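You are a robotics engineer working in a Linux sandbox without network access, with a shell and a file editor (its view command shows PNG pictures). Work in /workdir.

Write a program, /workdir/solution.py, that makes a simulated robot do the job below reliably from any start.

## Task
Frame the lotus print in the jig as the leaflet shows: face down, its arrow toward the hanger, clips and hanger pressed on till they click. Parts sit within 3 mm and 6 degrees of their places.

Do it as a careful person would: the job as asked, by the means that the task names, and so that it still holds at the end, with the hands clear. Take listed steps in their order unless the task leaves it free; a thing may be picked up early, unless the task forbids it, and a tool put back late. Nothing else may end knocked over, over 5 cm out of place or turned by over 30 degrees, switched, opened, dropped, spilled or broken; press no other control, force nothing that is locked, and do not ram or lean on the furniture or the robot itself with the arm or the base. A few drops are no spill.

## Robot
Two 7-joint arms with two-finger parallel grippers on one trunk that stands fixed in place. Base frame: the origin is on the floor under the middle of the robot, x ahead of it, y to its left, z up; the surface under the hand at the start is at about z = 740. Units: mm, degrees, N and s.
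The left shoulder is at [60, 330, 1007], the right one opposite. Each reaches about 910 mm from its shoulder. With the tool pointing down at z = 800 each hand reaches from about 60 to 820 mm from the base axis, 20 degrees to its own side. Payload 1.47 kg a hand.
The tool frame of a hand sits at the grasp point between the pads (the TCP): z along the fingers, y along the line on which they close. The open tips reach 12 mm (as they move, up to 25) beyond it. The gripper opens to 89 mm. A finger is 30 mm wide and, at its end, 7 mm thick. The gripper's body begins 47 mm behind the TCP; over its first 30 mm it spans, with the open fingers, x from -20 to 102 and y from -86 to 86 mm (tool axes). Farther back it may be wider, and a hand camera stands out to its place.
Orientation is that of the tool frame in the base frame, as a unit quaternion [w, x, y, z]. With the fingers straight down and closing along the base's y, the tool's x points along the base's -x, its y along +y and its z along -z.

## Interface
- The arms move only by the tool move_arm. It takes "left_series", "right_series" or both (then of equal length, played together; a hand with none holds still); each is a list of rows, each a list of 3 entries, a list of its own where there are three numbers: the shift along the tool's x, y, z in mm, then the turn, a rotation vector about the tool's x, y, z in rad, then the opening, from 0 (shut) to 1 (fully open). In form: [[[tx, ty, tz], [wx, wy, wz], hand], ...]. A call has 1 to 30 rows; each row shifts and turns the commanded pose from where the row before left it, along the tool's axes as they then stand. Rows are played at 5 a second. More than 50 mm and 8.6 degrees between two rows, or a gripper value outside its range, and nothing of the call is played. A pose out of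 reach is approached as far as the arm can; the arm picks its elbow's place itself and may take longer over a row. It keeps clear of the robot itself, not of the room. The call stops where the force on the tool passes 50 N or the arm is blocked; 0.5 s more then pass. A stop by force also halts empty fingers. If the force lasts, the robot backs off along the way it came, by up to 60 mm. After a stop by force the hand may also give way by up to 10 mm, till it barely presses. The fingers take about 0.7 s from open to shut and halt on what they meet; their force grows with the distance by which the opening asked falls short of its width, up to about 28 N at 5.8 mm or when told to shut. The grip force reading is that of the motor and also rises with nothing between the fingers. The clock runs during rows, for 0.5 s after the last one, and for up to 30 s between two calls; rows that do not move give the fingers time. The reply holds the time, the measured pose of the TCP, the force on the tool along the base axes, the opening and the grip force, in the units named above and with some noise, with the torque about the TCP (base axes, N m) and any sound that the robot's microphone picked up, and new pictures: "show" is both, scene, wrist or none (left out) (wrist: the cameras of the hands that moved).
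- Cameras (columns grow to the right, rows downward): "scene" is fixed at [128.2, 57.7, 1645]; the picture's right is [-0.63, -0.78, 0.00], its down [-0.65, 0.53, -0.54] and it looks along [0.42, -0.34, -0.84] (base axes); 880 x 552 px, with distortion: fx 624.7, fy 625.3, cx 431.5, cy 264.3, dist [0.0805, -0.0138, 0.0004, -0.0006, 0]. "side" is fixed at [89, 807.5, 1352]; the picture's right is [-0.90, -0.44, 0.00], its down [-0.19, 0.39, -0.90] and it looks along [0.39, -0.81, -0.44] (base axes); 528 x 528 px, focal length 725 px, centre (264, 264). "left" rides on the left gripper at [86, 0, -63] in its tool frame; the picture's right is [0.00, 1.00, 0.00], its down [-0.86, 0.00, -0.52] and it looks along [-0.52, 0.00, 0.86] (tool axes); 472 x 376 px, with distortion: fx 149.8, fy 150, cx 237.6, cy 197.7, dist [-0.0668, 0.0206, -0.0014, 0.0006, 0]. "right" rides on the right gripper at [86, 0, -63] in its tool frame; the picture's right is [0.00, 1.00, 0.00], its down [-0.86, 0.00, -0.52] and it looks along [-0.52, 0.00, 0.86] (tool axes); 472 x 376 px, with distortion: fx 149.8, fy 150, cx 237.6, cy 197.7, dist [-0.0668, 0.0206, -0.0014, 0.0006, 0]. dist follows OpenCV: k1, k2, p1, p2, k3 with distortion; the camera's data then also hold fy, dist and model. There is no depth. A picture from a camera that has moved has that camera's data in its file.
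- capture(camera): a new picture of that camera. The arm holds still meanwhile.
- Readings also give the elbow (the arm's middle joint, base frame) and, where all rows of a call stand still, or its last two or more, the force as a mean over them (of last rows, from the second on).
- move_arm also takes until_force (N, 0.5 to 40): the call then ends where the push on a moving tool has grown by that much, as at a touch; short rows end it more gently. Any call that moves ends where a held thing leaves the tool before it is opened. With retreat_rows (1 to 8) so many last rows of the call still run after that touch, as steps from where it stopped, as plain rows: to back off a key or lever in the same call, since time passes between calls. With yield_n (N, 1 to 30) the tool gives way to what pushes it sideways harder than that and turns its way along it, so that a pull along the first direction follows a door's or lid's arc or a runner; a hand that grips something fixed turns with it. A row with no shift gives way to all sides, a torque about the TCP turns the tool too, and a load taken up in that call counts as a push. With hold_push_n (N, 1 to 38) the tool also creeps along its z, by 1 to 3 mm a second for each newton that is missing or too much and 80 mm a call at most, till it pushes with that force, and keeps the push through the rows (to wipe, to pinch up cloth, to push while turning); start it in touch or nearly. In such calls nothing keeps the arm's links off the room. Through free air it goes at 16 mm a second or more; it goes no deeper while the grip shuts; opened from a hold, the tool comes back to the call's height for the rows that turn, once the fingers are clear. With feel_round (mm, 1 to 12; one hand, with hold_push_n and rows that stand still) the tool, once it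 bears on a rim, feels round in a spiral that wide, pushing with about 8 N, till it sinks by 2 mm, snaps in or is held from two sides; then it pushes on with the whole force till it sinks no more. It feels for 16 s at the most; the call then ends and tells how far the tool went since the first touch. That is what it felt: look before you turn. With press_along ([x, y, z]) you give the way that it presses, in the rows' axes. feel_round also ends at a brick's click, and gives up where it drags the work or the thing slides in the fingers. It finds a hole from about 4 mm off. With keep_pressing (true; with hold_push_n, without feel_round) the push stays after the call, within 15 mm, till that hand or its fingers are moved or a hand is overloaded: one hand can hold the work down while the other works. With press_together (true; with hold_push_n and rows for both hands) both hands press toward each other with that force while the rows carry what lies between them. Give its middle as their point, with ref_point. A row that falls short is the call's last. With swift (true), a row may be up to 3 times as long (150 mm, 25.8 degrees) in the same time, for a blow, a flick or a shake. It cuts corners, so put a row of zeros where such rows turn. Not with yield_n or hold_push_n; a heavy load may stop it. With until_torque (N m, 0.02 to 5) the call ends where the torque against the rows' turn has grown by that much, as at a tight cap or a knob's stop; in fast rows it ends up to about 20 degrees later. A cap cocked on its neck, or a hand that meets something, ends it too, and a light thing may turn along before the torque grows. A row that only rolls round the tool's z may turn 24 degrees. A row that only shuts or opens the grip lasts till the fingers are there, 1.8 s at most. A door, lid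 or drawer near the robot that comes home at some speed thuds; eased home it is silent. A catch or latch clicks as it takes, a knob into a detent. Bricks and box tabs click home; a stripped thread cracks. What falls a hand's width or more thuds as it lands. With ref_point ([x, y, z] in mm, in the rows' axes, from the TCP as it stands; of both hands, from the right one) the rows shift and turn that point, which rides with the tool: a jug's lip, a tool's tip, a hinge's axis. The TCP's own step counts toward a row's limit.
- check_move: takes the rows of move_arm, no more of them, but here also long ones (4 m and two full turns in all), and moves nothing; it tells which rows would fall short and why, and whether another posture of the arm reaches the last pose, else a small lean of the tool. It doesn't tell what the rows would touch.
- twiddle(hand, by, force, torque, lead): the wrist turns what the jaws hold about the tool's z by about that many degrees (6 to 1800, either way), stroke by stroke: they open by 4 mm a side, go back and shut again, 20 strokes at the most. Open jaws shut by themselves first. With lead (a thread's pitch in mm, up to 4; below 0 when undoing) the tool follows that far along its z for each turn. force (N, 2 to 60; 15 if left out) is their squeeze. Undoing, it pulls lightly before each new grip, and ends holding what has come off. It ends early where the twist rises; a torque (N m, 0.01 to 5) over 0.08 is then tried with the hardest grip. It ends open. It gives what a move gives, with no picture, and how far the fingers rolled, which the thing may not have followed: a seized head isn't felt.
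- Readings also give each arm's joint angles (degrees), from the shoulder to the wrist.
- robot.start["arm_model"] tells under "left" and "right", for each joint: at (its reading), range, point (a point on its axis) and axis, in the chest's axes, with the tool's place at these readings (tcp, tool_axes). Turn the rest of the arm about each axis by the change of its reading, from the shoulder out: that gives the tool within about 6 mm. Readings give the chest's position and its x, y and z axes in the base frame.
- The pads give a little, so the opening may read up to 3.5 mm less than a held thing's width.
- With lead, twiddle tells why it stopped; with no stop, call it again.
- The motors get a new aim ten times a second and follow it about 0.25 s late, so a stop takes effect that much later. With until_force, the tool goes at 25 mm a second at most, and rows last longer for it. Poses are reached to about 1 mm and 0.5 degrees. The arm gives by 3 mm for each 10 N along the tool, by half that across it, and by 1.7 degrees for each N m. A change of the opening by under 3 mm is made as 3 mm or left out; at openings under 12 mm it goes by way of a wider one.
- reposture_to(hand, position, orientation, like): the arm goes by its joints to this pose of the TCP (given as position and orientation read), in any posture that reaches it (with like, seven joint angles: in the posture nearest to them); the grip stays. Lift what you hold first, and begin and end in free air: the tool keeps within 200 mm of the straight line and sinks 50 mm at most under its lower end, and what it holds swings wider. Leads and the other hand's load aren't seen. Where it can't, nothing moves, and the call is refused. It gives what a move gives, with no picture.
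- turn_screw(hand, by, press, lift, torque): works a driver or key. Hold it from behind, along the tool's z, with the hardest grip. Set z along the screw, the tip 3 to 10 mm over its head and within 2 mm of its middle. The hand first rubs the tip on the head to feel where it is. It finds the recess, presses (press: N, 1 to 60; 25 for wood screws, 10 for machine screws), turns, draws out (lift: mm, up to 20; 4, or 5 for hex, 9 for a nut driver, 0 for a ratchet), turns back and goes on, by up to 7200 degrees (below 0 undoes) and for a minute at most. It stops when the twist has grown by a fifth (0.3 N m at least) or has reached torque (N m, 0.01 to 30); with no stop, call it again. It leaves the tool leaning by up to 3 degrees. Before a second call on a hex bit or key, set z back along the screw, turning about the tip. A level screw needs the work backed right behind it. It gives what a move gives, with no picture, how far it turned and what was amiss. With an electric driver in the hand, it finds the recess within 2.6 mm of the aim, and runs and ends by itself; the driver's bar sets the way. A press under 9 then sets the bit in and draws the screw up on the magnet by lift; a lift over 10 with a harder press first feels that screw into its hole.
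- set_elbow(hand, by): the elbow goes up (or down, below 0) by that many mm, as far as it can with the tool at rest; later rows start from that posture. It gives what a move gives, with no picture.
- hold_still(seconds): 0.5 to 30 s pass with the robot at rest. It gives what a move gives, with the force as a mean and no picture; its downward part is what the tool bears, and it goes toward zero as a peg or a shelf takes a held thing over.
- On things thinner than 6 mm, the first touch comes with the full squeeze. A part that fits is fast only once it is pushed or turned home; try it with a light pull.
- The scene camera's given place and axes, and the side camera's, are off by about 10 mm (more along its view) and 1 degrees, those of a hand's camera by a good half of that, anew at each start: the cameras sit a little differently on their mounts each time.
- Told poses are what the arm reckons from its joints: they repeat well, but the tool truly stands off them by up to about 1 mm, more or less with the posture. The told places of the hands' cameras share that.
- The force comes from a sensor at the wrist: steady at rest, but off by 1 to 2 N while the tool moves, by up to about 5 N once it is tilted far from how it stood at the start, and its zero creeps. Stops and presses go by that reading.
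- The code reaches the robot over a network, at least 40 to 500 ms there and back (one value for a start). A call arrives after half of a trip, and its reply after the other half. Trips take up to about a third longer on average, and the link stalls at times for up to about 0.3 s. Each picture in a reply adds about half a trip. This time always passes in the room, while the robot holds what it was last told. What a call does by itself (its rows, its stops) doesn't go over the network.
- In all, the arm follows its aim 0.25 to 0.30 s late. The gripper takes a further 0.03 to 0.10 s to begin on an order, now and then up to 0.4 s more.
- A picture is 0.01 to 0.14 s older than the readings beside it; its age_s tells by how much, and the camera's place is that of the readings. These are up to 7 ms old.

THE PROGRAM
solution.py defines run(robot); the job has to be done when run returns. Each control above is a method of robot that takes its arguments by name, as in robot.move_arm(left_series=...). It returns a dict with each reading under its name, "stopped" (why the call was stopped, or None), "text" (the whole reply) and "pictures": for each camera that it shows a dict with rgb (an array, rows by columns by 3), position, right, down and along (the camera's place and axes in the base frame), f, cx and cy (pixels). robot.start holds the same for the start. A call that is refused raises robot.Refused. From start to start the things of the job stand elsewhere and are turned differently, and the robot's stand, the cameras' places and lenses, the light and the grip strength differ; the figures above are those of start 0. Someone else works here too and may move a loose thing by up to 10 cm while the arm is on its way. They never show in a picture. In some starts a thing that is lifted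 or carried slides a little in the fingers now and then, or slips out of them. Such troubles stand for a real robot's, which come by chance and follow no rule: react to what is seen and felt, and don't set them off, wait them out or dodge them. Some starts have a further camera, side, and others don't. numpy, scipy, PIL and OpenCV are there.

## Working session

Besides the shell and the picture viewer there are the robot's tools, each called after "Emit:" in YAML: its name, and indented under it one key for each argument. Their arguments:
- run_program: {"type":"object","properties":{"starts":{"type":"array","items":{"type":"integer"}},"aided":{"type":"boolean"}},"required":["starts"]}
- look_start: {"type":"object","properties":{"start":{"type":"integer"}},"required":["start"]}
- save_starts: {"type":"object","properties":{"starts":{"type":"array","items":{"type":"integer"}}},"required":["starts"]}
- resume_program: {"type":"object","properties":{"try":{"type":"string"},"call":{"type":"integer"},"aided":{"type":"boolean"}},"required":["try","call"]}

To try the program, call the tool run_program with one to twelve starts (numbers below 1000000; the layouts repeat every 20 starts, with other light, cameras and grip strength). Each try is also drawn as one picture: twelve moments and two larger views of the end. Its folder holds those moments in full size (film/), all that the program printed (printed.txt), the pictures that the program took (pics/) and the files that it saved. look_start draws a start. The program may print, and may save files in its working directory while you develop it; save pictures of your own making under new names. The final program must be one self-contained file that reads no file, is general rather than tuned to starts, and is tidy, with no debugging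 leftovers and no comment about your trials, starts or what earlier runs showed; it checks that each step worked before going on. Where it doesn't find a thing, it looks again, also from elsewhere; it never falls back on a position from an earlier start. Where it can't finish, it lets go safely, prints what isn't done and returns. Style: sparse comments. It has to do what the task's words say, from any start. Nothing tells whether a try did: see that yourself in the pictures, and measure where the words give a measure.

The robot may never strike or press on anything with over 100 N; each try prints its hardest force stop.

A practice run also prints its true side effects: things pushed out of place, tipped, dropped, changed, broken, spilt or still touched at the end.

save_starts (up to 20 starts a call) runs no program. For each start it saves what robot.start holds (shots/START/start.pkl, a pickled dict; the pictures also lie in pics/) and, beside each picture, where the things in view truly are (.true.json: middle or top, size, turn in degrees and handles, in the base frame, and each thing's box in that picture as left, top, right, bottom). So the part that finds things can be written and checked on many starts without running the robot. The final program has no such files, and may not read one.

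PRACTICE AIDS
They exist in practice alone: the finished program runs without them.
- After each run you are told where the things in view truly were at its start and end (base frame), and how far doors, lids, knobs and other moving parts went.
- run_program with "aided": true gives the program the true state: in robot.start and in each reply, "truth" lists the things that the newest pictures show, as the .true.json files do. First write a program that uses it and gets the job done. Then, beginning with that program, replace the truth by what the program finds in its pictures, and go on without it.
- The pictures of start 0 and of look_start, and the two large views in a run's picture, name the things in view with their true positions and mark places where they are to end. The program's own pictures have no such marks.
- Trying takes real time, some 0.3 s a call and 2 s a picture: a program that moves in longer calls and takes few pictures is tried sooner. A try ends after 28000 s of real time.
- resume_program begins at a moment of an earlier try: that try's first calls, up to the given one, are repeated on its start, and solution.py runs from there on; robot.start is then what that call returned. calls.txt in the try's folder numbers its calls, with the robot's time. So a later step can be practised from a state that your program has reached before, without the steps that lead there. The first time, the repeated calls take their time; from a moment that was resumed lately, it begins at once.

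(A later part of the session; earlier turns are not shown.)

```bash
cd /workdir && cat src/p6_job.py src/p7_steps.py dev/dbg.py dev/r1.py dev/lib.py build.py
```

```text
# Seats in the jig's axes. The bars sit a little outward, toward the corner blocks.
PLAY = 0.35
BAR_SEATS = {"right bar": ("long bar", flat(0, -SHORT - PLAY, 0)), "left bar": ("long bar", flat(0, SHORT + PLAY, 0, 180)),
             "near bar": ("plain short bar", flat(-LONG - PLAY, 0, 0, -90)), "far bar": ("pinned short bar", flat(LONG + PLAY, 0, 0, 90))}
RAKE_REST = flat(0, 0, 0, 120) @ shift(y=-15)
HANGING = np.array([[0, 1, 0, 0], [0, 0, 1, -BAR_HEIGHT / 2], [1, 0, 0, LONG], [0, 0, 0, 1.0]])
BOARD = Body([box(-155, 155, -140, 140, -BOARD_HEIGHT, 0)])
LEAFLET = Body([box(190 + 10 * k, 600, -420, 420, -12, 17.3 * k + 5) for k in range(17)])
WALL = Body([box(-600, 600, -700, -335, -8, 900)])
SHEET_ROOM = Body([box(-SHEET_HALF - 1.5, SHEET_HALF + 1.5, -6, 6, 0, SHEET_HEIGHT + 1)])


class Bench:
    """What is known of the things on the table, and the looks that keep it up to date."""

    def __init__(self, robot):
        self.arm = Arm(robot)
        self.jig = self.rack = self.board = None
        self.standing, self.loose, self.seated = list(SLOTS), [], {}

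    def fixtures(self):
        scene = [(JIG_BASE, self.jig), (JIG_BLOCKS, self.jig)]
        return scene + ([] if self.rack is None else [(PLATE, self.rack), (RAILS, self.rack)])

    def things(self, without=None):
        for thing, seat in self.seated.values():
            thing.T = self.jig @ seat
        if self.arm.held:
            self.arm.held.T = self.arm.pose @ self.arm.held.in_hand
        things = self.loose + [thing for thing, _ in self.seated.values()]
        return [(thing.body, thing.T) for thing in things if thing is not without]

    def opaque_sheets(self):
        return [(SHEETS[name], sheet_pose(self.rack, name)) for name in self.standing if name != "pane" and self.rack is not None]

    def scene(self, without=None):
        """All that can hide a thing."""
        return self.fixtures() + self.opaque_sheets() + self.things(without)

    def ground(self):
        return Relief(self.fixtures() + ([] if self.board is None else [(BOARD, self.board)]), self.jig[2, 3] - JIG_FLOOR)

    def relief(self, without=None):
        """All that the hand must keep clear of."""
        if self.jig is None:
            return Relief([(LEAFLET, shift(450, -260, TABLE + JIG_FLOOR))], TABLE + 160)
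        scene = self.fixtures() + self.things(without if self.arm.held is None else self.arm.held)
        scene += [(PIN, thing.T @ shift(x, PIN_INSET, BAR_HEIGHT)) for thing in self.loose + [thing for thing, _ in self.seated.values()]
                  if thing is not without and thing is not self.arm.held for x in PINS.get(thing.kind, ())]
        if self.rack is None:
            scene += [(Body([box(-200, 200, -600, -160, 0, 130)]), self.jig), (LEAFLET, shift(*self.jig[:3, 3]))]
        else:
            scene += [(SHEET_ROOM, sheet_pose(self.rack, name)) for name in self.standing]
            scene += [(WALL, shift(*self.rack[:3, 3])), (LEAFLET, shift(min(self.jig[0, 3], self.rack[0, 3]), self.rack[1, 3] + 270, self.jig[2, 3]))]
        if self.board is not None:
            scene.append((BOARD, self.board))
        return Relief(scene, self.jig[2, 3] - JIG_FLOOR + (30 if self.board is None else 0))

    def see(self, target, yaw, height, back=40, pitch=5, width=WIDE):
        """Takes a picture of a target from about there, or from as near to that as the arm goes easily."""
        relief, options = self.relief(), []
        for swing, nearer in itertools.product((0, 20, -20, 45, -45), (0, 40, -40, 80, 120)):
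            T = viewpoint(target + nearer * unit((SHOULDER - target) * (1, 1, 0)), yaw + swing, height, back, pitch)
            lift = max(12 - relief.hand_gap(T, width, 8, self.arm.load()), 0)
            T = shift(z=lift) @ T
            options.append((abs(swing) + abs(nearer) + lift + 200 * max(strain(T) - 0.5, 0), T))
        return self.arm.travel(min(options, key=lambda item: item[0])[1], relief, None if self.arm.held else width, look=True)

    def calibrate(self):
        """Finds the jig, and on it how the camera sits on the hand."""
        for y in -260, -100, -420, -260:
            self.jig = None
            self.jig = rough_jig([self.see(np.array([490, y, TABLE]), 180, 400, 20, 15)])
            if self.jig is None:
                continue
            stations = (180, 230, 40, 15, WIDE), (120, 220, 50, 10, 40), (65, 170, 50, -5, WIDE), (215, 140, 60, 0, 16), (270, 160, 40, 0, WIDE)
            self.jig = fit_camera_and_jig([self.see(self.jig[:3, 3], *station) for station in stations])
            if self.jig is not None:
                return
        raise Trouble("the jig is not to be found")

    def sight_jig(self, view):
        """Refits the jig in a picture; tells whether it is still about where it was."""
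        jig, share, tried = fit_jig([view], self.jig, self.fixtures()[2:] + self.opaque_sheets() + self.things())
        log('jig', (inv(self.jig) @ jig)[:3, 3], share, tried)  #dbg
        if share > 0.55 and tried > 40:
            self.jig = jig
            return True
        return False

    def find_jig(self):
        for yaw in 180, 230, 130:
            view = self.see(self.jig[:3, 3], yaw, 300, 50, 10)
            if self.sight_jig(view):
                return
            before, rough = self.jig, rough_jig([view])
            for self.jig in nearby(rough, 4) if rough is not None else ():
                if self.sight_jig(view):
                    return
            self.jig = before
        raise Trouble("the jig is not to be found")

    def find_rack(self):
        for y, yaw in (-280, 180), (-200, 220), (-340, 150):
            views = [self.see(self.jig[:3, 3] + (dx, y, 0), yaw + swing, 360, 60, 10) for dx, swing in ((0, 0), (-90, 40))]
            rack = find_rack(views, self.jig, self.standing)
            if rack is not None:
                self.rack = rack
                return
        raise Trouble("the rack is not to be found")

    def sight_rack(self, views):
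        """Refits the rack in some pictures; if it has been moved, finds it anew and gives up the step."""
        rack, share, tried = fit_rack(views, self.rack, self.standing, self.fixtures()[:2] + self.things(), (4, 3, 2, 1.5, 1.2))
        log('rack', (inv(self.rack) @ rack)[:3, 3], share, tried)  #dbg
        if share < 0.4 and tried > 40:
            self.find_rack()
            raise Trouble("the rack has been moved")
        self.rack = rack

    def find_bars(self):
        kinds = [kind for name, (kind, _) in BAR_SEATS.items() if name not in self.seated]
        halves = [LONG if kind == "long bar" else SHORT for kind in kinds]
        for dy, swing in (0, 0), (-90, -50), (50, 30):
            views = [self.see(self.jig[:3, 3] + (dx, y + dy, 0), yaw + swing, height, back, 10)
                     for dx, y, yaw, height, back in ((0, 290, 200, 330, 70), (-20, 260, 270, 280, 40))]
            found = find_bars(views, self.jig, halves)
            if len(found) == len(halves):
                break
        else:
            raise Trouble("a bar is not to be found")
        found.sort(key=lambda item: (-item[0], pin_contrast(views, item[1])))
        self.loose = [thing for thing in self.loose if thing.kind in PARTS] + [Thing(kind, BARS[half], T) for kind, (half, T) in zip(kinds, found)]
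        if self.board is None:
            middles = [bar.middle for bar in self.loose if bar.kind not in PARTS]
            self.board = flat(*np.median(middles, 0)[:2], self.jig[2, 3] - JIG_FLOOR + BOARD_HEIGHT, np.median([wrap(yaw_of(T), 180) for _, T in found]))

    def find_parts(self):
        """Looks for the loose small parts round the rack."""
        yaw = yaw_of(self.rack)
        if self.standing:
            stations = [(SHEET_X, y, 180, 235, 20, 10) for y in (140, 60, 0, -60, -150)]
        else:
            stations = [(SHEET_X, y, 180, 200, 30, 5) for y in (130, 0, -140)]
        stations += [(-100, -130, 130, 200, 50, 5), (-120, 0, 200, 200, 20, 5), (-110, 120, 270, 200, 50, 5)]
        views = [self.see(apply(self.rack, (x, y, 0)), yaw + swing, *rest) for x, y, swing, *rest in stations]
        self.loose = [thing for thing in self.loose if thing.kind not in PARTS]
        self.sight_rack(views)
        ground, points = self.ground(), grid(self.rack, (-235, 200), (-250, 200), 2)
        points[..., 2] = ground.height(points) + 6
        for kind, count in COUNTS.items():
            self.collect(views, kind, count - sum(thing.kind == kind for thing, _ in self.seated.values()), points, ground)

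    def collect(self, views, kind, wanted, points, ground):
        """Adds to the loose things the likeliest few parts of a kind that the views show."""
        known = self.loose + [thing for thing, _ in self.seated.values()]
        scene, found = self.scene(), []
        for strength, point in spot_parts(views, kind, points, self.opaque_sheets()):
            if sum(score > 0.6 for score, _ in found) >= wanted or strength < 0.3:
                break
            if any(thing.body.distance(thing.T, point) < 8 for thing in known + [part for _, part in found]):
                continue
            T, sure = find_part(views, kind, point, scene, ground)
            if sure > 0.5:
                found.append((strength * sure, Thing(kind, PARTS[kind], T)))
        self.loose += [part for _, part in sorted(found, key=lambda item: -item[0])[:wanted]]

    def inspect(self, part):
        """Measures a small part from close by, from two sides."""
        relief, point, options = self.relief(), part.middle, []
        hiding = self.opaque_sheets() + self.fixtures()
        for yaw, pitch, back in itertools.product(range(0, 360, 20), (0, 15), (45, 15)):
            T = viewpoint(point, yaw, 115, back, pitch)
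            lift = max(10 - relief.hand_gap(T, WIDE), 0)
            T = shift(z=lift) @ T
            eye = apply(T, MOUNT[:3, 3])
            rays = point + [(0, 0, 3), (9, 0, 3), (-9, 0, 3), (0, 9, 3), (0, -9, 3)] - eye
            reach = np.linalg.norm(rays, axis=1)
            if strain(T) < 0.8 and all((body.depth(shift(*-eye) @ U, rays / reach[:, None]) > reach - 8).all() for body, U in hiding):
                options.append((lift + 0.2 * pitch + 0.3 * (45 - back) + 20 * strain(T), unit(point - eye), T))
        if not options:
            raise Trouble(f"the {part.kind} is out of sight")
        now = wrist_turn(self.arm.pose)
        first = min(options, key=lambda item: item[0] + 0.08 * abs(wrist_turn(item[2]) - now))
        second = min(options, key=lambda item: item[0] + 150 * abs(np.linalg.norm(item[1] - first[1]) - 0.5)
                     + 0.08 * abs(wrist_turn(item[2]) - wrist_turn(first[2])))
        views = [self.arm.travel(T, relief, WIDE, look=True) for _, _, T in (first, second)]
        ground = self.ground()
        points = grid(shift(*point), (-30, 31), (-30, 31), 1.5)
        points[..., 2] = ground.height(points) + 6
        spots = [spot for strength, spot in spot_parts(views, part.kind, points, self.opaque_sheets()) if strength > 0.3]
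        for spot in [point] + sorted(spots, key=lambda spot: apart(spot, point))[:2]:
            T, sure = find_part(views, part.kind, spot, self.scene(part), ground)
            if sure > 0.6:
                part.T = T @ turn(X * 180) if part.kind == "key" and T[2, 2] < 0 else T
                return
        self.loose.remove(part)
        raise Trouble(f"the {part.kind} is not where it was")


class Job(Bench):
    """The steps of the leaflet."""

    def pick_bar(self, bar, plan):
        """Takes a bar by the grip that plan() gives, after a last look from just above it."""
        grip = plan()
        if grip is None:
            raise Trouble(f"there is no room to grip the {bar.kind}")
        view = self.arm.travel(shift(z=28) @ grip.tool, self.relief(), grip.opening, look=True)
        T, share, _ = fit_bar([view], bar.body, bar.T, self.scene(bar), (7, 5, 3, 2, 1.5))
        log('bar again', (inv(bar.T) @ T)[:3, 3], rotvec_of(inv(bar.T) @ T), share)  #dbg
        if share < 0.6:
            raise Trouble(f"the {bar.kind} is not where it was")
        bar.T = flat(*T[:2, 3], self.ground().height(bar.middle), yaw_of(T))
        self.arm.take(bar, grip._replace(tool=bar.T @ inv(grip.in_hand)))

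    def sight_held(self, view, sigma, **options):
        """Refits the held thing in the hand; sigma is how far it may have slid and turned there, in tool axes."""
        held = self.arm.held
        pads = shift(z=tip_reach(held.grip) - 5)

        def in_hand(x):
            return nudge(pads, x) @ inv(pads) @ held.in_hand

        x, share, tried = fit([view], lambda x, view: [(held.body, view.seen(view.tool @ in_hand(x)))], sigma, self.scene(held), **options)
        log('in hand', held.kind, x, share, tried)  #dbg
        if share[0] > 0.5:
            held.in_hand = in_hand(x)
        return share[0] > 0.5

    def lower_bar(self, seat):
        """Lays the held bar down at a seat in the jig and lets go."""
        arm, bar = self.arm, self.arm.held
        for _ in range(4):
            view = arm.travel(shift(z=24) @ self.jig @ seat @ inv(bar.in_hand), self.relief(), look=True)
            self.sight_held(view, [3, 0.7, 0.7, 0.3, 1, 0.7], radii=(6, 4, 3, 2, 1.5, 1.2))
            if not self.sight_jig(view):
                self.find_jig()
                continue
            goal = self.jig @ seat @ inv(bar.in_hand)
            arm.move(shift(z=19) @ goal)
            arm.touch(shift(z=-3) @ goal, 2.5, 2)
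            log('bar down', (inv(self.jig @ seat) @ arm.pose @ bar.in_hand)[:3, 3], arm.force)  #dbg
            if arm.pose[2, 3] < goal[2, 3] + 2:
                arm.release(7)
                return
        raise Trouble(f"the {bar.kind} does not go down into the jig")

    def seat_bar(self, name):
        kind, seat = BAR_SEATS[name]
        bars = sorted((bar for bar in self.loose if bar.kind == kind), key=lambda bar: apart(bar.middle, self.jig[:3, 3]))
        bar = next((bar for bar in bars if plan_bar_grip(bar, self.jig @ seat, self.relief(bar))), bars[0])
        for _ in range(3):
            self.pick_bar(bar, lambda: plan_bar_grip(bar, self.jig @ seat, self.relief(bar)))
            self.lower_bar(seat)
            view = self.see(apply(bar.T, (0, 30, 0)), yaw_of(self.jig @ seat) + 90, 170, 0, 0)
            self.sight_jig(view)
            bar.T, share, _ = fit_pose([view], [bar.body], self.jig @ seat, [2, 2, 0.3, 0.2, 0.2, 1], self.scene(bar))
            miss = abs(apply(inv(self.jig @ seat) @ bar.T, bar.body.corners) - bar.body.corners).max()
            log('bar seated', name, (inv(self.jig @ seat) @ bar.T)[:3, 3], rotvec_of(inv(self.jig @ seat) @ bar.T), share, miss)  #dbg
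            if share < 0.5:
                break
            if miss < 1.3:
                self.loose.remove(bar)
                self.seated[name] = bar, inv(self.jig) @ bar.T
                return
        raise Trouble(f"the {name} does not sit right")

    def shut_in_keys(self):
        return [key for key in self.loose if key.kind == "key" and abs(apply(inv(self.rack), key.middle)[1]) < 124
                and apply(inv(self.rack), key.middle)[0] > -75 and plan_pinch(key, self.relief(key)) is None]

    def rake_out(self, keys):
        """Draws keys out from between the sheets with the end of a long bar."""
        arm = self.arm
        bar = min((bar for bar in self.loose if bar.kind == "long bar"), key=lambda bar: apart(bar.middle, self.jig[:3, 3]))
        if apart(bar.T[:3, 3], (self.jig @ RAKE_REST)[:3, 3]) > 8:
            self.pick_bar(bar, lambda: plan_bar_grip(bar, self.jig @ RAKE_REST, self.relief(bar)))
            self.lower_bar(RAKE_REST)
        G = bar_grip(LONG - 42, 0, 50, 10.5)
        self.pick_bar(bar, lambda: Grip(bar.T @ G, inv(G), BAR_WIDTH, BAR_WIDTH + 11, False))

        def blade(x, y, z):
            return self.rack @ shift(x, y, z) @ HANGING @ inv(bar.in_hand)

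        for key in sorted(keys, key=lambda key: key.middle[0]):
            x, y, _ = apply(inv(self.rack), key.middle)
            lane = np.clip(round(y / 60), -1, 1) * 60 if abs(y) < 90 else np.sign(y) * 120
            y = np.clip(y, lane - 8, lane + 8)
            view = arm.travel(blade(-95, lane, 30), self.relief(), look=True)
            if not self.sight_held(view, [3, 0.7, 3, 0.7, 3, 0.7], radii=(8, 6, 4, 3, 2, 1.5)):
                raise Trouble("the bar is not in the hand as it should be")
            others = [apply(inv(self.rack), thing.middle) for thing in self.loose if thing.kind in PARTS and thing is not key]
            start = x + 17
            for p in sorted(others, key=lambda p: p[0]):
                if abs(p[1] - y) < 22 and x < p[0] < start + 28:
                    start = p[0] + 22
            end = max(range(-120, -55, 5), key=lambda e: min([40] + [np.hypot(max(e - 8 - p[0], 0) if p[0] < x else 99, p[1] - y) for p in others]) - abs(e + 85) / 5)
            arm.move(blade(-80, lane, 28))
            if arm.touch(blade(start, lane, 28), 2, 4):
                arm.move(blade(-95, lane, 30), 10)
                raise Trouble("the bar does not go in between the sheets")
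            arm.move(blade(start, y, 23), 10)
            height = 3.0
            if arm.touch(blade(start, y, height), 2, 2):
                height = apply(inv(self.rack) @ arm.pose @ bar.in_hand, (-LONG, 0, 8))[2] + 3.5
                arm.move(blade(start, y, height))
            stuck = arm.touch(blade(end, y, height), 3, 4)
            log('raked', x, y, start, end, height, stuck, arm.force)  #dbg
            x_now = apply(inv(self.rack) @ arm.pose @ bar.in_hand, (-LONG, 0, 8))[0]
            arm.play([blade(x_now + 3, y, height + 2), blade(x_now + 3, y, 28)] + (line(blade(x_now + 3, lane, 28), blade(-95, lane, 30), 20) if stuck else []), 1)
            key.T = shift(*self.rack[:3, 0] * min(x_now - 9 - x, 0)) @ key.T
        self.lower_bar(RAKE_REST)

    def free_keys(self):
        for _ in range(3):
            keys = self.shut_in_keys()
            if not keys:
                return
            self.rake_out(keys)
            self.find_parts()
import pickle, time, traceback, os
np.set_printoptions(suppress=True, linewidth=200, precision=2)
class D: tag=''; n=0; calls=0; f=None; t0=time.time(); robot=None; truth={}
def log(*a):
    if D.f is None: D.f=open('log.txt','w')
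    print('[c%d p%d]'%(D.calls,D.n),*[round(float(v),2) if isinstance(v,(float,np.floating)) else v for v in a],file=D.f,flush=True)
def P(T): return '(%.1f %.1f %.1f y%.1f t%.1f)'%(*T[:3,3],yaw_of(T),tilt_of(T))
class Spy:
    def __init__(s,robot):
        s._r=robot; s.start=robot.start; s.Refused=robot.Refused; D.cf=open('moves.txt','w')
    def __getattr__(s,name):
        f=getattr(s._r,name)
        def g(**kw):
            t=time.time(); D.calls+=1; r=f(**kw)
            if 'right_position' in r:
                o={k:v for k,v in kw.items() if not k.endswith('series')}
                extra={k:v for k,v in r.items() if not k.startswith(('left','right','chest')) and k not in('text','pictures','truth','stopped','time_s')}
                print(D.calls,name,len(kw.get('right_series',[])),o,'t',r['time_s'],r['right_position'],'w',r['right_grip_width'],r['right_finger_force'],'F',r['right_ft_force'],'M',r['right_moment'],'J',np.round(r['right_joint angles']).astype(int),'E',np.round(r['right_elbow']).astype(int),'STOP '+str(r['stopped']) if r['stopped'] else '',extra or '','%.1fs'%(time.time()-t),file=D.cf,flush=True)
            if r.get('truth'): D.truth=r['truth']
            return r
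        return g
_vi=View.__init__
def _view_init(self,picture,reading,width,lens):
    _vi(self,picture,reading,width,lens); self.n=D.n
    os.makedirs('views',exist_ok=True); pickle.dump((dict(picture),width,D.tag,D.truth,reading,_state()),open('views/%03d.pkl'%D.n,'wb')); D.n+=1
View.__init__=_view_init

D.job=None
def _state():
    j=D.job
    if j is None: return None
    f=lambda t:(t.kind,t.T.copy(),None if t.in_hand is None else t.in_hand.copy())
    import inspect
    return dict(jig=j.jig,rack=j.rack,board=j.board,lens=dict(j.arm.lens),standing=list(j.standing),loose=[f(t) for t in j.loose],seated={k:(t.kind,s) for k,(t,s) in j.seated.items()},held=f(j.arm.held) if j.arm.held else None,stack=[q.function for q in inspect.stack(0)[2:9]][::-1])
_ji=Bench.__init__
def _job_init(self,robot):
    cv2.setNumThreads(1); _ji(self,Spy(robot)); D.job=self
Bench.__init__=_job_init
def run(robot):
    job=Job(robot)
    try:
        job.arm.park_left(); job.calibrate(); job.find_rack(); job.find_bars(); job.find_parts()
        log('found',[(t.kind,P(t.T)) for t in job.loose])
        job.free_keys(); log('found',[(t.kind,P(t.T)) for t in job.loose])
        for name in BAR_SEATS: job.seat_bar(name)
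        for x,y,yaw in((1,1,225),(1,-1,135),(-1,-1,225),(-1,1,135)):
            T=hand(apply(job.jig,(104*x,78.5*y,16+22+31)),yaw); job.arm.travel(T,job.relief(),20,look=True)
    except Exception as e:
        log(traceback.format_exc()); print(repr(e))
    job.arm.rise(60); log('real',time.time()-D.t0)
import glob,pickle,sys,time,json,os
for _f in sorted(glob.glob('/workdir/src/p*.py')): exec(compile(open(_f).read(),_f,'exec'))
from mont import montage,crop
np.set_printoptions(suppress=True,linewidth=170,precision=2)
def overlay(v,items,box=None,s=4,col=(0,255,255),cam=False,gamma=1,creases=False,others=()):
    items=items if cam else [(b,v.seen(T)) for b,T in items]
    oth=[(b,v.seen(T)) for b,T in others]
    pts=[v.outline(b,T,items[:i]+items[i+1:]+oth,1.2,creases)[1] for i,(b,T) in enumerate(items)]
    pts=np.concatenate(pts) if pts else np.zeros((0,2))
    x0,y0,x1,y1=box if box is not None else (0,0,472,376)
    x0=min(max(x0,0),460);y0=min(max(y0,0),366); x1=max(x1,x0+5); y1=max(y1,y0+5)
    im=cv2.resize((255*(v.image.clip(0,255)/255.)**gamma).astype(np.uint8)[y0:y1,x0:x1],None,fx=s,fy=s,interpolation=cv2.INTER_CUBIC)
    for a,b in (pts-[x0,y0]+0.5)*s-0.5:
        if 0<=b<im.shape[0]-1 and 0<=a<im.shape[1]-1: im[int(round(b)),int(round(a))]=col
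    return np.ascontiguousarray(im[::-1,::-1])
def around(v,p,r):
    a,b=v.project(np.array(p,float)).astype(int); return (a-r,b-r,a+r,b+r)
def label(im,t,y=12):
    im=np.ascontiguousarray(im); cv2.putText(im,str(t),(2,y),0,0.45,(255,255,0),1); return im
def load(run,lens=None,tags=None):
    lens0=lens; lens=lens or newlens(); out=[]
    for f in sorted(glob.glob(glob.glob('/workdir/runs/'+run)[0]+'/views/*.pkl')):
        p,w,tag,truth,*more=pickle.load(open(f,'rb'))
        if tags and not tag.startswith(tuple(tags)): continue
        v=View(p,more[0] if more else None,w,lens)
        if not more: v.reading=v.told@inv(shift(-1.9,0,3.7)@MOUNT if run.endswith('t13') else MOUNT)
        v.state=more[1] if len(more)>1 else None
        if v.state: v.lens=v.state['lens'] if lens0 is None else lens; tag=tag+'/'.join(v.state['stack'][-5:-1])
        v.tag=tag; v.truth=truth; v.n=int(os.path.basename(f)[:3]); out.append(v)
    return out
def up(v,s=1): return label(crop(v.rgb,(0,0,472,376),s),'%d %s'%(v.n,v.tag))
def P(T): return '(%.1f %.1f %.1f y%.1f t%.1f)'%(*T[:3,3],yaw_of(T),tilt_of(T))
def log(*a): print(*[round(float(v),2) if isinstance(v,(float,np.floating)) else v for v in a])
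def tr(v,n): return [t for t in v.truth if n in t['name']]
cv2.setNumThreads(1)
def newlens(): return {'told':MOUNT.copy(),'mount':MOUNT,'gain':np.ones(3,np.float32)}
def scatter(sets,xr,yr,n=420,step=(0.2,0.2)):
    im=np.full((n,n,3),255,np.uint8); px=lambda x:int((x-xr[0])/(xr[1]-xr[0])*n); py=lambda y:int(n-(y-yr[0])/(yr[1]-yr[0])*n)
    for x in np.arange(xr[0],xr[1],step[0]): cv2.line(im,(px(x),0),(px(x),n),(220,)*3); cv2.putText(im,'%.3g'%round(x,3),(px(x),n-3),0,0.35,(0,0,0))
    for y in np.arange(yr[0],yr[1],step[1]): cv2.line(im,(0,py(y)),(n,py(y)),(220,)*3); cv2.putText(im,'%.3g'%round(y,3),(0,py(y)),0,0.35,(0,0,0))
    for Q,col in sets:
        for x,y in Q:
            if 0<=px(x)<n and 0<=py(y)<n: im[py(y),px(x)]=col
    return im
import sys,glob,re
mode=sys.argv[1] if len(sys.argv)>1 else 'dev'
src=''.join(open(f).read() for f in sorted(glob.glob('/workdir/src/p*.py')))
if mode=='final':
    src=''.join(l for l in src.splitlines(True) if not l.rstrip().endswith('#dbg')).rstrip()+'\n'
else:
    src+='\n'+open('/workdir/dev/dbg.py').read()
    for f in sys.argv[2:]: src+='\n'+open(f).read()
compile(src,'solution.py','exec'); open('/workdir/solution.py','w').write(src); print(mode,len(src.splitlines()),'lines')
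```

```bash
cd /workdir && cat src/p4_find.py
```

```text
def ramp(value, low, high):
    return np.clip((value - low) / (high - low), 0, 1)


def top_view(views, colour_test, points, scene=(), unseen=0.0):
    return pooled([view.sample(colour_test(*chroma(view.image)), points, scene) for view in views], unseen)


def rough_mount(views):
    """Shift of the camera on its mount, from where the dark open fingers stand in the pictures."""
    lightest = np.log(np.max([view.rgb.max(2) for view in views], 0) + 10.0).astype(np.float32)
    view, T = views[0], inv(MOUNT)
    points, uv, normals = view.outline(view.pads, T, [(view.knuckles, T)], 6)
    across = np.arange(-20, 21, 1.6)
    shifts = np.array(list(itertools.product(across, across, np.arange(-32, 33, 1.6))))
    uv = view.pixels(apply(T, points) - shifts[:, None]).astype(np.float32)
    outer, inner = (cv2.remap(lightest, *(uv + s * normals.astype(np.float32)).transpose(2, 0, 1), cv2.INTER_LINEAR,
                              borderMode=cv2.BORDER_REPLICATE) for s in (2.5, -2.5))
    return shifts[np.minimum(outer - inner, 0.6).mean(1).argmax()]


def rough_jig(views):
    points = grid(shift(z=TABLE + JIG_FLOOR / 2), (220, 860), (-620, 140), 2.5)
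    a = pooled([view.sample(chroma(view.image)[0], points) for view in views], np.nan)
    layer = np.nan_to_num(ramp(-a, *-np.nanpercentile(a, (35, 5))), nan=0.3)
    outline = np.array(rect(-136.9, 136.9, -111.5, 111.5))
    best = match_outline(layer, points, outline, range(-30, 31, 3))[0][1]
    score, T = match_outline(layer, points, outline, yaw_of(best) + np.arange(-2, 2.1))[0]
    return T @ shift(z=JIG_FLOOR / 2) if score > 0.55 else None


def nearby(T, reach):
    """A pose, then others round it, as starts for a fit."""
    return [T] + [T @ shift(*(reach * np.array(d))) for d in ((1, 1), (-1, -1), (1, -1), (-1, 1), (2, 0), (-2, 0), (0, 2), (0, -2))]


def fit_camera_and_jig(views):
    """Finds the camera's mount, its colour gain and the jig together; returns the jig, or None."""
    lens, offset = views[0].lens, rough_mount([view for view in views if view.width > WIDE - 4])
    lens["told"][:3, 3] = np.mean([(inv(view.reading) @ view.told)[:3, 3] for view in views], 0)
    lens["mount"] = MOUNT @ shift(*offset)
    rough = rough_jig(views)

    def model(x, view):
        C = inv(nudge(MOUNT, x))
        T = C @ inv(view.tool) @ nudge(jig, x[6:])
        return [(JIG_BASE, T), (JIG_BLOCKS, T), (view.pads, C), (view.knuckles, C)]

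    for jig in nearby(rough, 2.5) if rough is not None else ():
        x = np.r_[offset, np.zeros(9)]
        for radii, spacing in ((6, 5, 4), 8), ((3, 2, 1.5, 1.2), 4):
            x, share, _ = fit(views, model, [8, 8, 12, 1, 1, 1, 5, 5, 3, 0.02, 0.02, 2], (), radii, spacing, x, passive=1)
        log('calibrate', x, share)  #dbg
        if min(share[0], share[2]) > 0.75:
            lens["mount"], jig = nudge(MOUNT, x), nudge(jig, x[6:])
            table = grid(jig @ shift(z=-JIG_FLOOR), (150, 185), (-110, 110), 4)
            colour = np.nanmedian([view.sample(view.rgb, table) for view in views], axis=(0, 1, 2))
            lens["gain"] = (np.array([130, 150, 153]) / colour).astype(np.float32)
            return jig
    return None


def fit_jig(views, jig, scene=(), radii=(5, 3, 2, 1.5, 1.2)):
    return fit_pose(views, [JIG_BASE, JIG_BLOCKS], jig, [4, 4, 0.3, 0.02, 0.02, 2], scene, radii=radii, spacing=4)


def is_bar(a, b, light):
    return ramp(a, 0.15, 0.3) * ramp(b, 0.1, 0.25)


def bar_outline(half):
    return np.array([(-half, 0), (half, 0), (half - 31, 31), (31 - half, 31)]) - (0, 15)


def fit_bar(views, body, T, scene=(), radii=(5, 3, 2, 1.5, 1.2)):
    return fit_pose(views, [body], T, [5, 5, 1, 1, 0.3, 3], scene, radii=radii, spacing=3)


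def find_bars(views, jig, halves):
    """The loose bars beside the jig, as (half length, pose), of those that are wanted."""
    points = grid(shift(*jig[:2, 3], jig[2, 3] - JIG_FLOOR + BOARD_HEIGHT + 10), (-290, 330), (40, 620), 2)
    layer = top_view(views, is_bar, points)
    layer[JIG_BASE.distance(jig @ shift(z=-6), points * (1, 1, 0) + Z * (jig[2, 3] - 12)) < 4] = 0
    found, halves = [], list(halves)
    for _ in range(len(halves) + 2):
        if not halves:
            break
        best = match_outline(layer, points, bar_outline(SHORT), range(-40, 41, 4))[0][1]
        band = (abs(apply(inv(best), points)[..., :2]) < (170, 26)).all(-1)
        tries = []
        for half in set(halves):
            guess = match_outline(layer * band, points, bar_outline(half), yaw_of(best) + np.arange(-3, 3.1))[0][1]
            for flip in 0, 180:
                T, share, _ = fit_bar(views, BARS[half], guess @ flat(0, 0, -10, flip) @ shift(y=-15), [(BARS[h], U) for h, U in found])
                tries.append((share, half, T))
        share, half, T = max(tries, key=lambda item: item[0] + 0.06 * (item[1] == LONG))
        layer[(abs(apply(inv(T), points)[..., :2] - (0, 16)) < (half + 8, 21)).all(-1)] = 0
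        log('bar', half, P(T), np.round([t[0] for t in tries], 2))  #dbg
        if share > 0.75:
            found.append((half, T))
            halves.remove(half)
    return found


def pin_contrast(views, T):
    """How much the middle of a short bar stands out from its grain."""
    points = grid(T @ shift(0, PIN_INSET, BAR_HEIGHT + 3.5), (-14, 14.5), (-2.5, 3), 1)
    contrast = []
    for view in views:
        patch = view.sample(view.image, points)
        contrast.append(np.linalg.norm(patch - np.median(patch, 0), axis=2)[11:18].max())
    return np.nansum(contrast) / max(np.isfinite(contrast).sum(), 1)


def rack_scene(rack, sheets):
    return [(PLATE, rack), (RAILS, rack)] + [(SHEETS[name], sheet_pose(rack, name)) for name in sheets]


def sheet_pose(rack, name):
    return rack @ shift(SHEET_X, SLOTS[name])


def fit_rack(views, rack, sheets, scene=(), radii=(7, 5, 3, 2, 1.5, 1.2)):
    opaque = [name for name in sheets if name != "pane"]

    def model(x, view):
        T = view.seen(nudge(rack, x))
        return [(PLATE, T)] + [(SHEETS[name], sheet_pose(T, name) @ turn(X * lean)) for name, lean in zip(opaque, x[6:])]

    x, share, tried = fit(views, model, [6, 6, 0.5, 0.02, 0.02, 3] + [1.5] * len(opaque), scene, radii, 4)
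    return nudge(rack, x), share @ tried / max(tried.sum(), 1), tried.sum()


def find_rack(views, jig, sheets):
    points = grid(shift(*jig[:2, 3], jig[2, 3] - JIG_FLOOR + PLATE_HEIGHT), (-330, 360), (-600, -40), 3)
    layers = [view.sample(ramp(chroma(view.image)[0], -0.09, -0.03), points) for view in views]
    layer = np.nan_to_num(np.fmin.reduce(layers), nan=0.3)
    layer[JIG_BASE.distance(jig, points) < 2] = 0
    outline = np.array(rect(-159, 159, -124, 124))
    best = match_outline(layer, points, outline, range(-30, 31, 3), 15)[0][1]
    for start in nearby(best, 6):
        rack, share, _ = fit_rack(views, start, sheets)
        log('rack', P(start), P(rack), share)  #dbg
        if share > 0.6:
            return rack
    return None


def is_clip(a, b, light):
    darker = cv2.morphologyEx(light, cv2.MORPH_BLACKHAT, np.ones((31, 31)))
    return ramp(darker, 0.12, 0.4) * ramp(-light, -4.75, -4.35) * ramp(a, -0.15, -0.1) * ramp(-a - b, -0.5, -0.25)


LOOKS = {"key": lambda a, b, light: ramp(a - 0.6 * np.maximum(b, 0), 0.15, 0.45), "clip": is_clip,
         "hanger": lambda a, b, light: ramp(b - 0.6 * a, 0.3, 0.6) * ramp(b - 1.8 * a, -0.05, 0.1)}


def part_middle(kind):
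    return np.array([{"key": 0.0, "clip": 5.0, "hanger": 8.0}[kind], 0.0, 0.0])


def spot_parts(views, kind, points, scene):
    """Places on the ground points where the views agree on this kind's colour, as (strength, point), best first."""
    layers = []
    for view in views:
        weight = np.linalg.norm(points - view.camera[:3, 3], axis=-1) ** -1.5 * 200 ** 1.5
        layers.append((view.sample(LOOKS[kind](*chroma(view.image)), points, scene), weight))
    total = sum(np.nan_to_num(layer) * weight for layer, weight in layers)
    layer = (total / (0.15 + sum(np.isfinite(layer) * weight for layer, weight in layers))).astype(np.float32)
    step = np.linalg.norm(points[1, 0, :2] - points[0, 0, :2])
    layer = cv2.GaussianBlur(layer, (0, 0), 3 / step) - 0.6 * cv2.GaussianBlur(layer, (0, 0), 12 / step)
    found = []
    while len(found) < 8 and layer.max() > 0.15:
        at = np.unravel_index(layer.argmax(), layer.shape)
        found.append((float(layer[at]), points[at]))
        layer[np.linalg.norm((points - points[at])[..., :2], axis=-1) < (13 if kind == "key" else 19)] = 0
    return found


def attitudes(kind):
    """The ways in which a small part may lie, as (rotation, how unusual that is)."""
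    if kind == "key":
        level = [(0, 0), (90, 0), (0, 90)]
        tipped = [(30, 0), (60, 0)] + [(roll, 25) for roll in range(0, 180, 30)] + [(roll, 55) for roll in range(0, 180, 45)]
    else:
        level = [(0, 0), (180, 0), (90, 0), (-90, 0)]
        tipped = [(0, 22), (0, -22), (180, 35), (180, -25), (0, -75), (0, 75)]
        tipped += [(side * roll, pitch) for side in (1, -1) for roll, pitch in ((90, 28), (90, -28), (45, 0), (135, 0))]
    return [(turn(Z * yaw) @ turn(Y * pitch) @ turn(X * roll), odd)
            for odd, ways in ((0, level), (1, tipped)) for roll, pitch in ways
            for yaw in range(0, 180 if kind == "key" and not odd else 360, 20 if odd else 12)]


class Patch:
    """The piece of a picture round a point, as evidence per pixel for a small part of one kind."""

    def __init__(self, view, kind, point, scene):
        self.view, self.body = view, PARTS[kind]
        distance = np.linalg.norm(point - view.camera[:3, 3])
        self.size = int(np.ptp(view.project(point + 26 * np.r_[np.eye(3), -np.eye(3)]), axis=0).max()) + 1
        self.slack = self.size // 4
        self.corner = view.project(point).round() - self.size // 2
        uv = self.corner + np.stack(np.meshgrid(*[np.arange(-self.slack, self.size + self.slack)] * 2), -1)
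        a, b, light = chroma(view.image)
        feature = {"key": a, "clip": -light, "hanger": b}[kind]
        slope = np.array(np.gradient(feature))
        slope /= np.sqrt((slope ** 2).sum(0) + 0.05 ** 2)
        layer = 2 * LOOKS[kind](a, b, light) - 1 - 3 * (np.gradient(slope[0], axis=0) + np.gradient(slope[1], axis=1))
        layer = cv2.remap(np.where(view.blind(2), 0, layer).astype(np.float32), *uv.astype(np.float32).transpose(2, 0, 1), cv2.INTER_NEAREST)
        rays = view.rays(uv[::2, ::2])
        hidden = np.min([body.depth(view.seen(T), rays) for body, T in scene] + [np.full(len(rays), np.inf)], 0) < distance - 10
        hidden = cv2.resize(hidden.reshape(len(uv[::2]), -1).astype(np.uint8), layer.shape, interpolation=cv2.INTER_NEAREST)
        self.layer = layer * (cv2.dilate(hidden, np.ones((3, 3))) == 0)
        self.to_camera = inv(view.camera)

    def silhouette(self, T):
        mask = np.zeros((3 * self.size,) * 2, np.uint8)
        uv = (((self.view.pixels(apply(self.to_camera @ T, self.body.corners)) - self.corner) * 3 + 1) * 8).astype(np.int32)
        for corners in np.split(uv, np.cumsum([len(V) for V in self.body.prisms])[:-1]):
            cv2.fillConvexPoly(mask, cv2.convexHull(corners), 255, shift=3)
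        return cv2.resize(mask, (self.size,) * 2, interpolation=cv2.INTER_AREA).astype(np.float32) / 255

    def evidence(self, T):
        """Evidence for pose T, and the most that its size allows."""
        mask = self.silhouette(T)
        return np.array([(mask * self.layer[self.slack:-self.slack, self.slack:-self.slack]).sum(), mask.sum()])


def find_part(views, kind, point, scene, ground):
    """Pose of a small part near a point, and how sure that is (about 1 and up for a real one)."""
    views = [view for view in views if view.shows(point, scene)]
    views = sorted(views, key=lambda view: np.linalg.norm(view.camera[:3, 3] - point))[:4]
    patches = [Patch(view, kind, point, scene) for view in views]
    if not patches:
        return None, 0.0
    across = np.arange(-11, 11.1)
    shifts = np.array(list(itertools.product(across, across, (-4.5, -1.5, 1.5, 4.5)))).reshape(len(across), -1, 3)
    moved = [(view.project(point + shifts) - view.project(point) + patch.slack).astype(np.float32) for view, patch in zip(views, patches)]
    tries = []
    for R, odd in attitudes(kind):
        T = shift(*point) @ R @ shift(*-part_middle(kind))
        score = sum(cv2.remap(cv2.matchTemplate(patch.layer, patch.silhouette(T), cv2.TM_CCORR), uv[..., 0], uv[..., 1], cv2.INTER_LINEAR)
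                    for patch, uv in zip(patches, moved))
        tries.append((score.max() * (1 - 0.01 * odd), odd, shift(*shifts.reshape(-1, 3)[score.argmax()]) @ T))
    tries.sort(key=lambda item: -item[0])
    results = []
    for _, odd, T in [item for item in tries if item[1]][:5] + [item for item in tries if not item[1]][:4]:
        for spread in (10, 10), (0.01, 8 if kind != "key" and abs(T[2, 2]) < 0.5 else 0.01):
            U = fit_lying(views, kind, T, scene, spread)
            evidence, area = np.array([patch.evidence(U) for patch in patches]).T
            points = apply(U, WIRES[kind])
            gap = min((points[:, 2] - ground.height(points, 1)).min(), 8)
            usual = not odd and spread[0] < 1
            results.append((evidence.sum() * (1 + 0.03 * usual - 0.03 * np.clip(gap - 1.5, 0, 6)), evidence / (area + 1), U))
            if odd:
                break
    _, sure, T = max(results, key=lambda item: item[0])
    log('part', kind, P(T), sure)  #dbg
    return T, float(np.sort(sure)[len(sure) // 3])


def fit_lying(views, kind, T, scene, spread):
    """Edge fit of a small part that turns freely about the vertical, and by the spreads about its level axes."""
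    level = flat(*T[:3, 3], yaw_of(T))

    def place(x):
        return nudge(level, x) @ inv(level) @ T

    x, _, _ = fit(views, lambda x, view: [(PARTS[kind], view.seen(place(x)))], [3, 3, 3, *spread, 12], scene, (3, 2, 1.5), 2)
    return place(x)
```

```bash
cd /workdir && tail -12 runs/008_start0/moves.txt | cut -c1-330; echo; tail -4 runs/008_start4/moves.txt | cut -c1-330; grep -v "part \|bar [0-9]" runs/008_start4/log.txt | tail -22 | cut -c1-200; echo; grep -v "part \|bar [0-9]" runs/008_start7/log.txt | tail -32 | cut -c1-200
```

```text
21 move_arm 11 {'until_force': 4} t 58.7 [532.0, 3.5, 778.9] w 38.8 0.1 F [0.1, 0.1, -0.1] M [-0.02, 0.01, 0.0] J [-92 -66 108  97  67  70  -1] E [ 120  -58 1112]   2.6s
22 move_arm 2 {} t 60.0 [532.0, 3.3, 778.9] w 28.0 27.5 F [0.1, 0.1, 0.1] M [-0.03, -0.01, 0.0] J [-92 -66 108  97  67  70  -1] E [ 120  -58 1112]   1.4s
23 move_arm 16 {'show': 'wrist', 'swift': True} t 63.9 [550.2, -223.7, 808.6] w 28.0 27.8 F [0.0, -0.1, -0.9] M [0.01, 0.0, 0.0] J [-107  -42  113  117   49   55 -141] E [ 169 -142 1210]   5.1s
24 move_arm 2 {} t 65.2 [550.5, -223.6, 804.0] w 28.0 28.5 F [0.2, 0.0, -0.8] M [0.0, 0.03, 0.0] J [-107  -44  113  117   50   55 -142] E [ 170 -137 1206]   1.9s
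25 move_arm 12 {'until_force': 2.5} t 68.2 [549.7, -223.9, 785.0] w 28.0 27.8 F [0.6, -0.2, 0.2] M [0.07, 0.03, -0.03] J [-109  -45  116  117   53   54 -143] E [ 177 -135 1199] STOP stopped in row 12 (right hand): the force on the tool changed by as much as was asked; the commanded pose now lies on the row's line, as far along a
26 move_arm 2 {} t 69.5 [549.7, -223.9, 785.0] w 35.2 0.2 F [0.1, -0.1, 0.2] M [0.0, 0.0, 0.01] J [-109  -45  116  117   53   54 -143] E [ 177 -135 1199]   1.3s
27 move_arm 1 {} t 70.3 [548.9, -223.9, 809.2] w 35.2 0.0 F [0.2, -0.4, -0.2] M [0.06, 0.03, 0.01] J [-107  -43  112  118   50   56 -142] E [ 168 -140 1209]   1.6s
28 move_arm 13 {'show': 'wrist', 'swift': True} t 73.9 [516.2, -166.2, 813.9] w 39.2 0.0 F [0.4, 0.1, -1.1] M [-0.18, -0.03, -0.06] J [-69 -88  99 121  47  54  68] E [   4  -38 1007]   3.7s
29 move_arm 11 {'until_force': 4} t 76.9 [515.7, -167.8, 784.9] w 39.2 0.0 F [0.4, 0.2, -0.6] M [-0.14, -0.02, -0.05] J [-69 -89 103 122  50  50  69] E [  5 -38 998]   2.3s
30 move_arm 2 {} t 78.1 [515.7, -167.9, 785.0] w 28.0 28.2 F [0.2, 0.1, -0.3] M [-0.13, -0.03, -0.03] J [-69 -89 103 122  50  50  69] E [  5 -38 998]   2.4s
31 move_arm 26 {'show': 'wrist', 'swift': True} t 81.1 [506.8, -229.0, 941.5] w 0.0 22.5 F [0.1, -0.4, -0.3] M [0.03, -0.02, 0.01] J [-60 -50  75 140  49  40   7] E [  -3 -119 1208] STOP stopped in row 12 (right hand): the held thing left the tool; the commanded pose is now the measured one {'stopped in row 12 (right hand)': 'th
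32 move_arm 3 {} t 82.4 [506.2, -229.0, 1001.5] w 0.0 21.7 F [0.3, -0.2, -0.5] M [-0.02, 0.01, -0.03] J [-58 -51  66 135  43  49   9] E [ -14 -124 1209]   1.3s

21 move_arm 10 {'until_force': 4} t 58.7 [495.6, 54.7, 778.3] w 39.8 0.0 F [0.1, -0.5, 0.3] M [0.07, 0.01, 0.0] J [-92 -56 120  97  54  61  18] E [ 114  -75 1151]   2.6s
22 move_arm 2 {} t 60.1 [495.5, 54.6, 778.4] w 28.1 27.9 F [-0.2, -0.2, 0.8] M [0.03, 0.0, 0.0] J [-92 -56 120  97  54  61  18] E [ 114  -75 1151]   1.5s
23 move_arm 11 {'show': 'wrist', 'swift': True} t 62.4 [519.1, -190.3, 805.3] w 0.0 23.2 F [-0.2, -0.3, 0.0] M [0.02, -0.04, 0.0] J [-98 -41 110 122  50  54 -16] E [ 138 -133 1216] STOP stopped in row 8 (right hand): the held thing left the tool; the commanded pose is now the measured one {'stopped in row 8 (right hand)': 'the h
24 move_arm 3 {} t 63.8 [518.2, -190.6, 865.4] w 0.0 23.1 F [0.1, 0.0, 0.1] M [0.01, 0.01, 0.0] J [-92 -37 101 121  43  60 -12] E [ 117 -149 1236]   1.7s
[c7 p6] calibrate [-1.1  -3.87 10.07  0.33  0.6  -0.49  0.98 -2.56  0.9   0.    0.01  0.05] [0.99 0.62 0.94 0.  ]
[c9 p8] rack (508.5 -463.1 748.9 y0.0 t0.0) (508.2 -464.8 749.7 y0.1 t0.0) 0.75
[c19 p18] rack [-0.05  0.15 -0.33] 0.71 2737.0
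[c19 p18] found [('long bar', '(494.6 174.5 744.7 y-8.2 t0.9)'), ('long bar', '(475.8 43.0 745.7 y-8.2 t1.2)'), ('plain short bar', '(465.7 -22.5 745.5 y-8.2 t0.9)'), ('pinned short bar', '(485.1 108.
[c19 p18] found [('long bar', '(494.6 174.5 744.7 y-8.2 t0.9)'), ('long bar', '(475.8 43.0 745.7 y-8.2 t1.2)'), ('plain short bar', '(465.7 -22.5 745.5 y-8.2 t0.9)'), ('pinned short bar', '(485.1 108.
[c20 p19] bar again [0.02 0.62 0.94] [ 0.59 -0.23 -0.  ] 0.94
[c23 p19] Traceback (most recent call last):
  File "solution.py", line 1389, in run
    for name in BAR_SEATS: job.seat_bar(name)
                           ~~~~~~~~~~~~^^^^^^
  File "solution.py", line 1276, in seat_bar
    self.lower_bar(seat)
    ~~~~~~~~~~~~~~^^^^^^
  File "solution.py", line 1256, in lower_bar
    view = arm.travel(shift(z=24) @ self.jig @ seat @ inv(bar.in_hand), self.relief(), look=True)
  File "solution.py", line 598, in travel
    result = self.play(up + up[-1:] + across + (across[-1:] + down if down else []), settle, swift=True, **options)
  File "solution.py", line 545, in play
    raise Trouble(f"the {self.held.kind} slipped out of the fingers")
<run_path>.Trouble: the long bar slipped out of the fingers


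[c7 p6] calibrate [ 4.81  3.23 -3.2   0.2  -0.1   0.09  0.68  0.08  0.39  0.    0.01  0.3 ] [0.97 0.64 0.95 0.  ]
[c9 p8] rack (508.2 -462.9 748.4 y0.0 t0.0) (508.3 -463.6 748.8 y0.2 t0.0) 0.78
[c19 p18] rack [-0.2  -0.61 -0.03] 0.74 2703.0
[c19 p18] found [('long bar', '(506.3 40.9 745.4 y8.2 t0.9)'), ('long bar', '(487.1 172.0 745.4 y8.3 t0.1)'), ('plain short bar', '(535.1 -17.9 744.5 y1.9 t0.8)'), ('pinned short bar', '(496.4 106.3 7
[c20 p19] bar again [-0.54  0.05  0.74] [ 0.12 -0.23  0.05] 0.93
[c23 p20] in hand long bar [-0.08 -0.2  -0.6   0.07  1.46 -0.06] [0.79] [200.]
[c23 p20] jig [-0.1   0.34  0.03] 0.84 223.0
[c25 p20] bar down [ 0.62 -0.    2.96] [-0.1 -0.1  0.1]
[c26 p21] in hand long bar [ 0.01  0.04 -0.47 -0.17 -0.33 -0.08] [0.81] [199.]
[c26 p21] jig [-0.07 -0.05 -0.11] 0.89 226.0
[c28 p21] bar down [-0.46  0.7   3.09] [ 0.  -0.1 -0.6]
[c29 p22] in hand long bar [-0.21 -0.04 -0.05 -0.17 -0.18 -0.04] [0.77] [197.]
[c29 p22] jig [ 0.14 -0.24 -0.11] 0.86 228.0
[c31 p22] bar down [ 0.12 -0.95  1.92] [ 0.2 -0.2  0. ]
[c32 p23] in hand long bar [ 0.12  0.03  0.3  -0.05  0.89 -0.05] [0.79] [197.]
[c32 p23] jig [-0.09  0.06 -0.02] 0.86 228.0
[c34 p23] bar down [0.15 0.11 3.36] [ 0.   0.  -0.3]
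[c34 p23] Traceback (most recent call last):
  File "solution.py", line 1388, in run
    job.free_keys(); log('found',[(t.kind,P(t.T)) for t in job.loose])
    ~~~~~~~~~~~~~^^
  File "solution.py", line 1341, in free_keys
    self.rake_out(keys)
    ~~~~~~~~~~~~~^^^^^^
  File "solution.py", line 1300, in rake_out
    self.lower_bar(RAKE_REST)
    ~~~~~~~~~~~~~~^^^^^^^^^^^
  File "solution.py", line 1268, in lower_bar
    raise Trouble(f"the {bar.kind} does not go down into the jig")
<run_path>.Trouble: the long bar does not go down into the jig

[c35 p23] real 117.69
```

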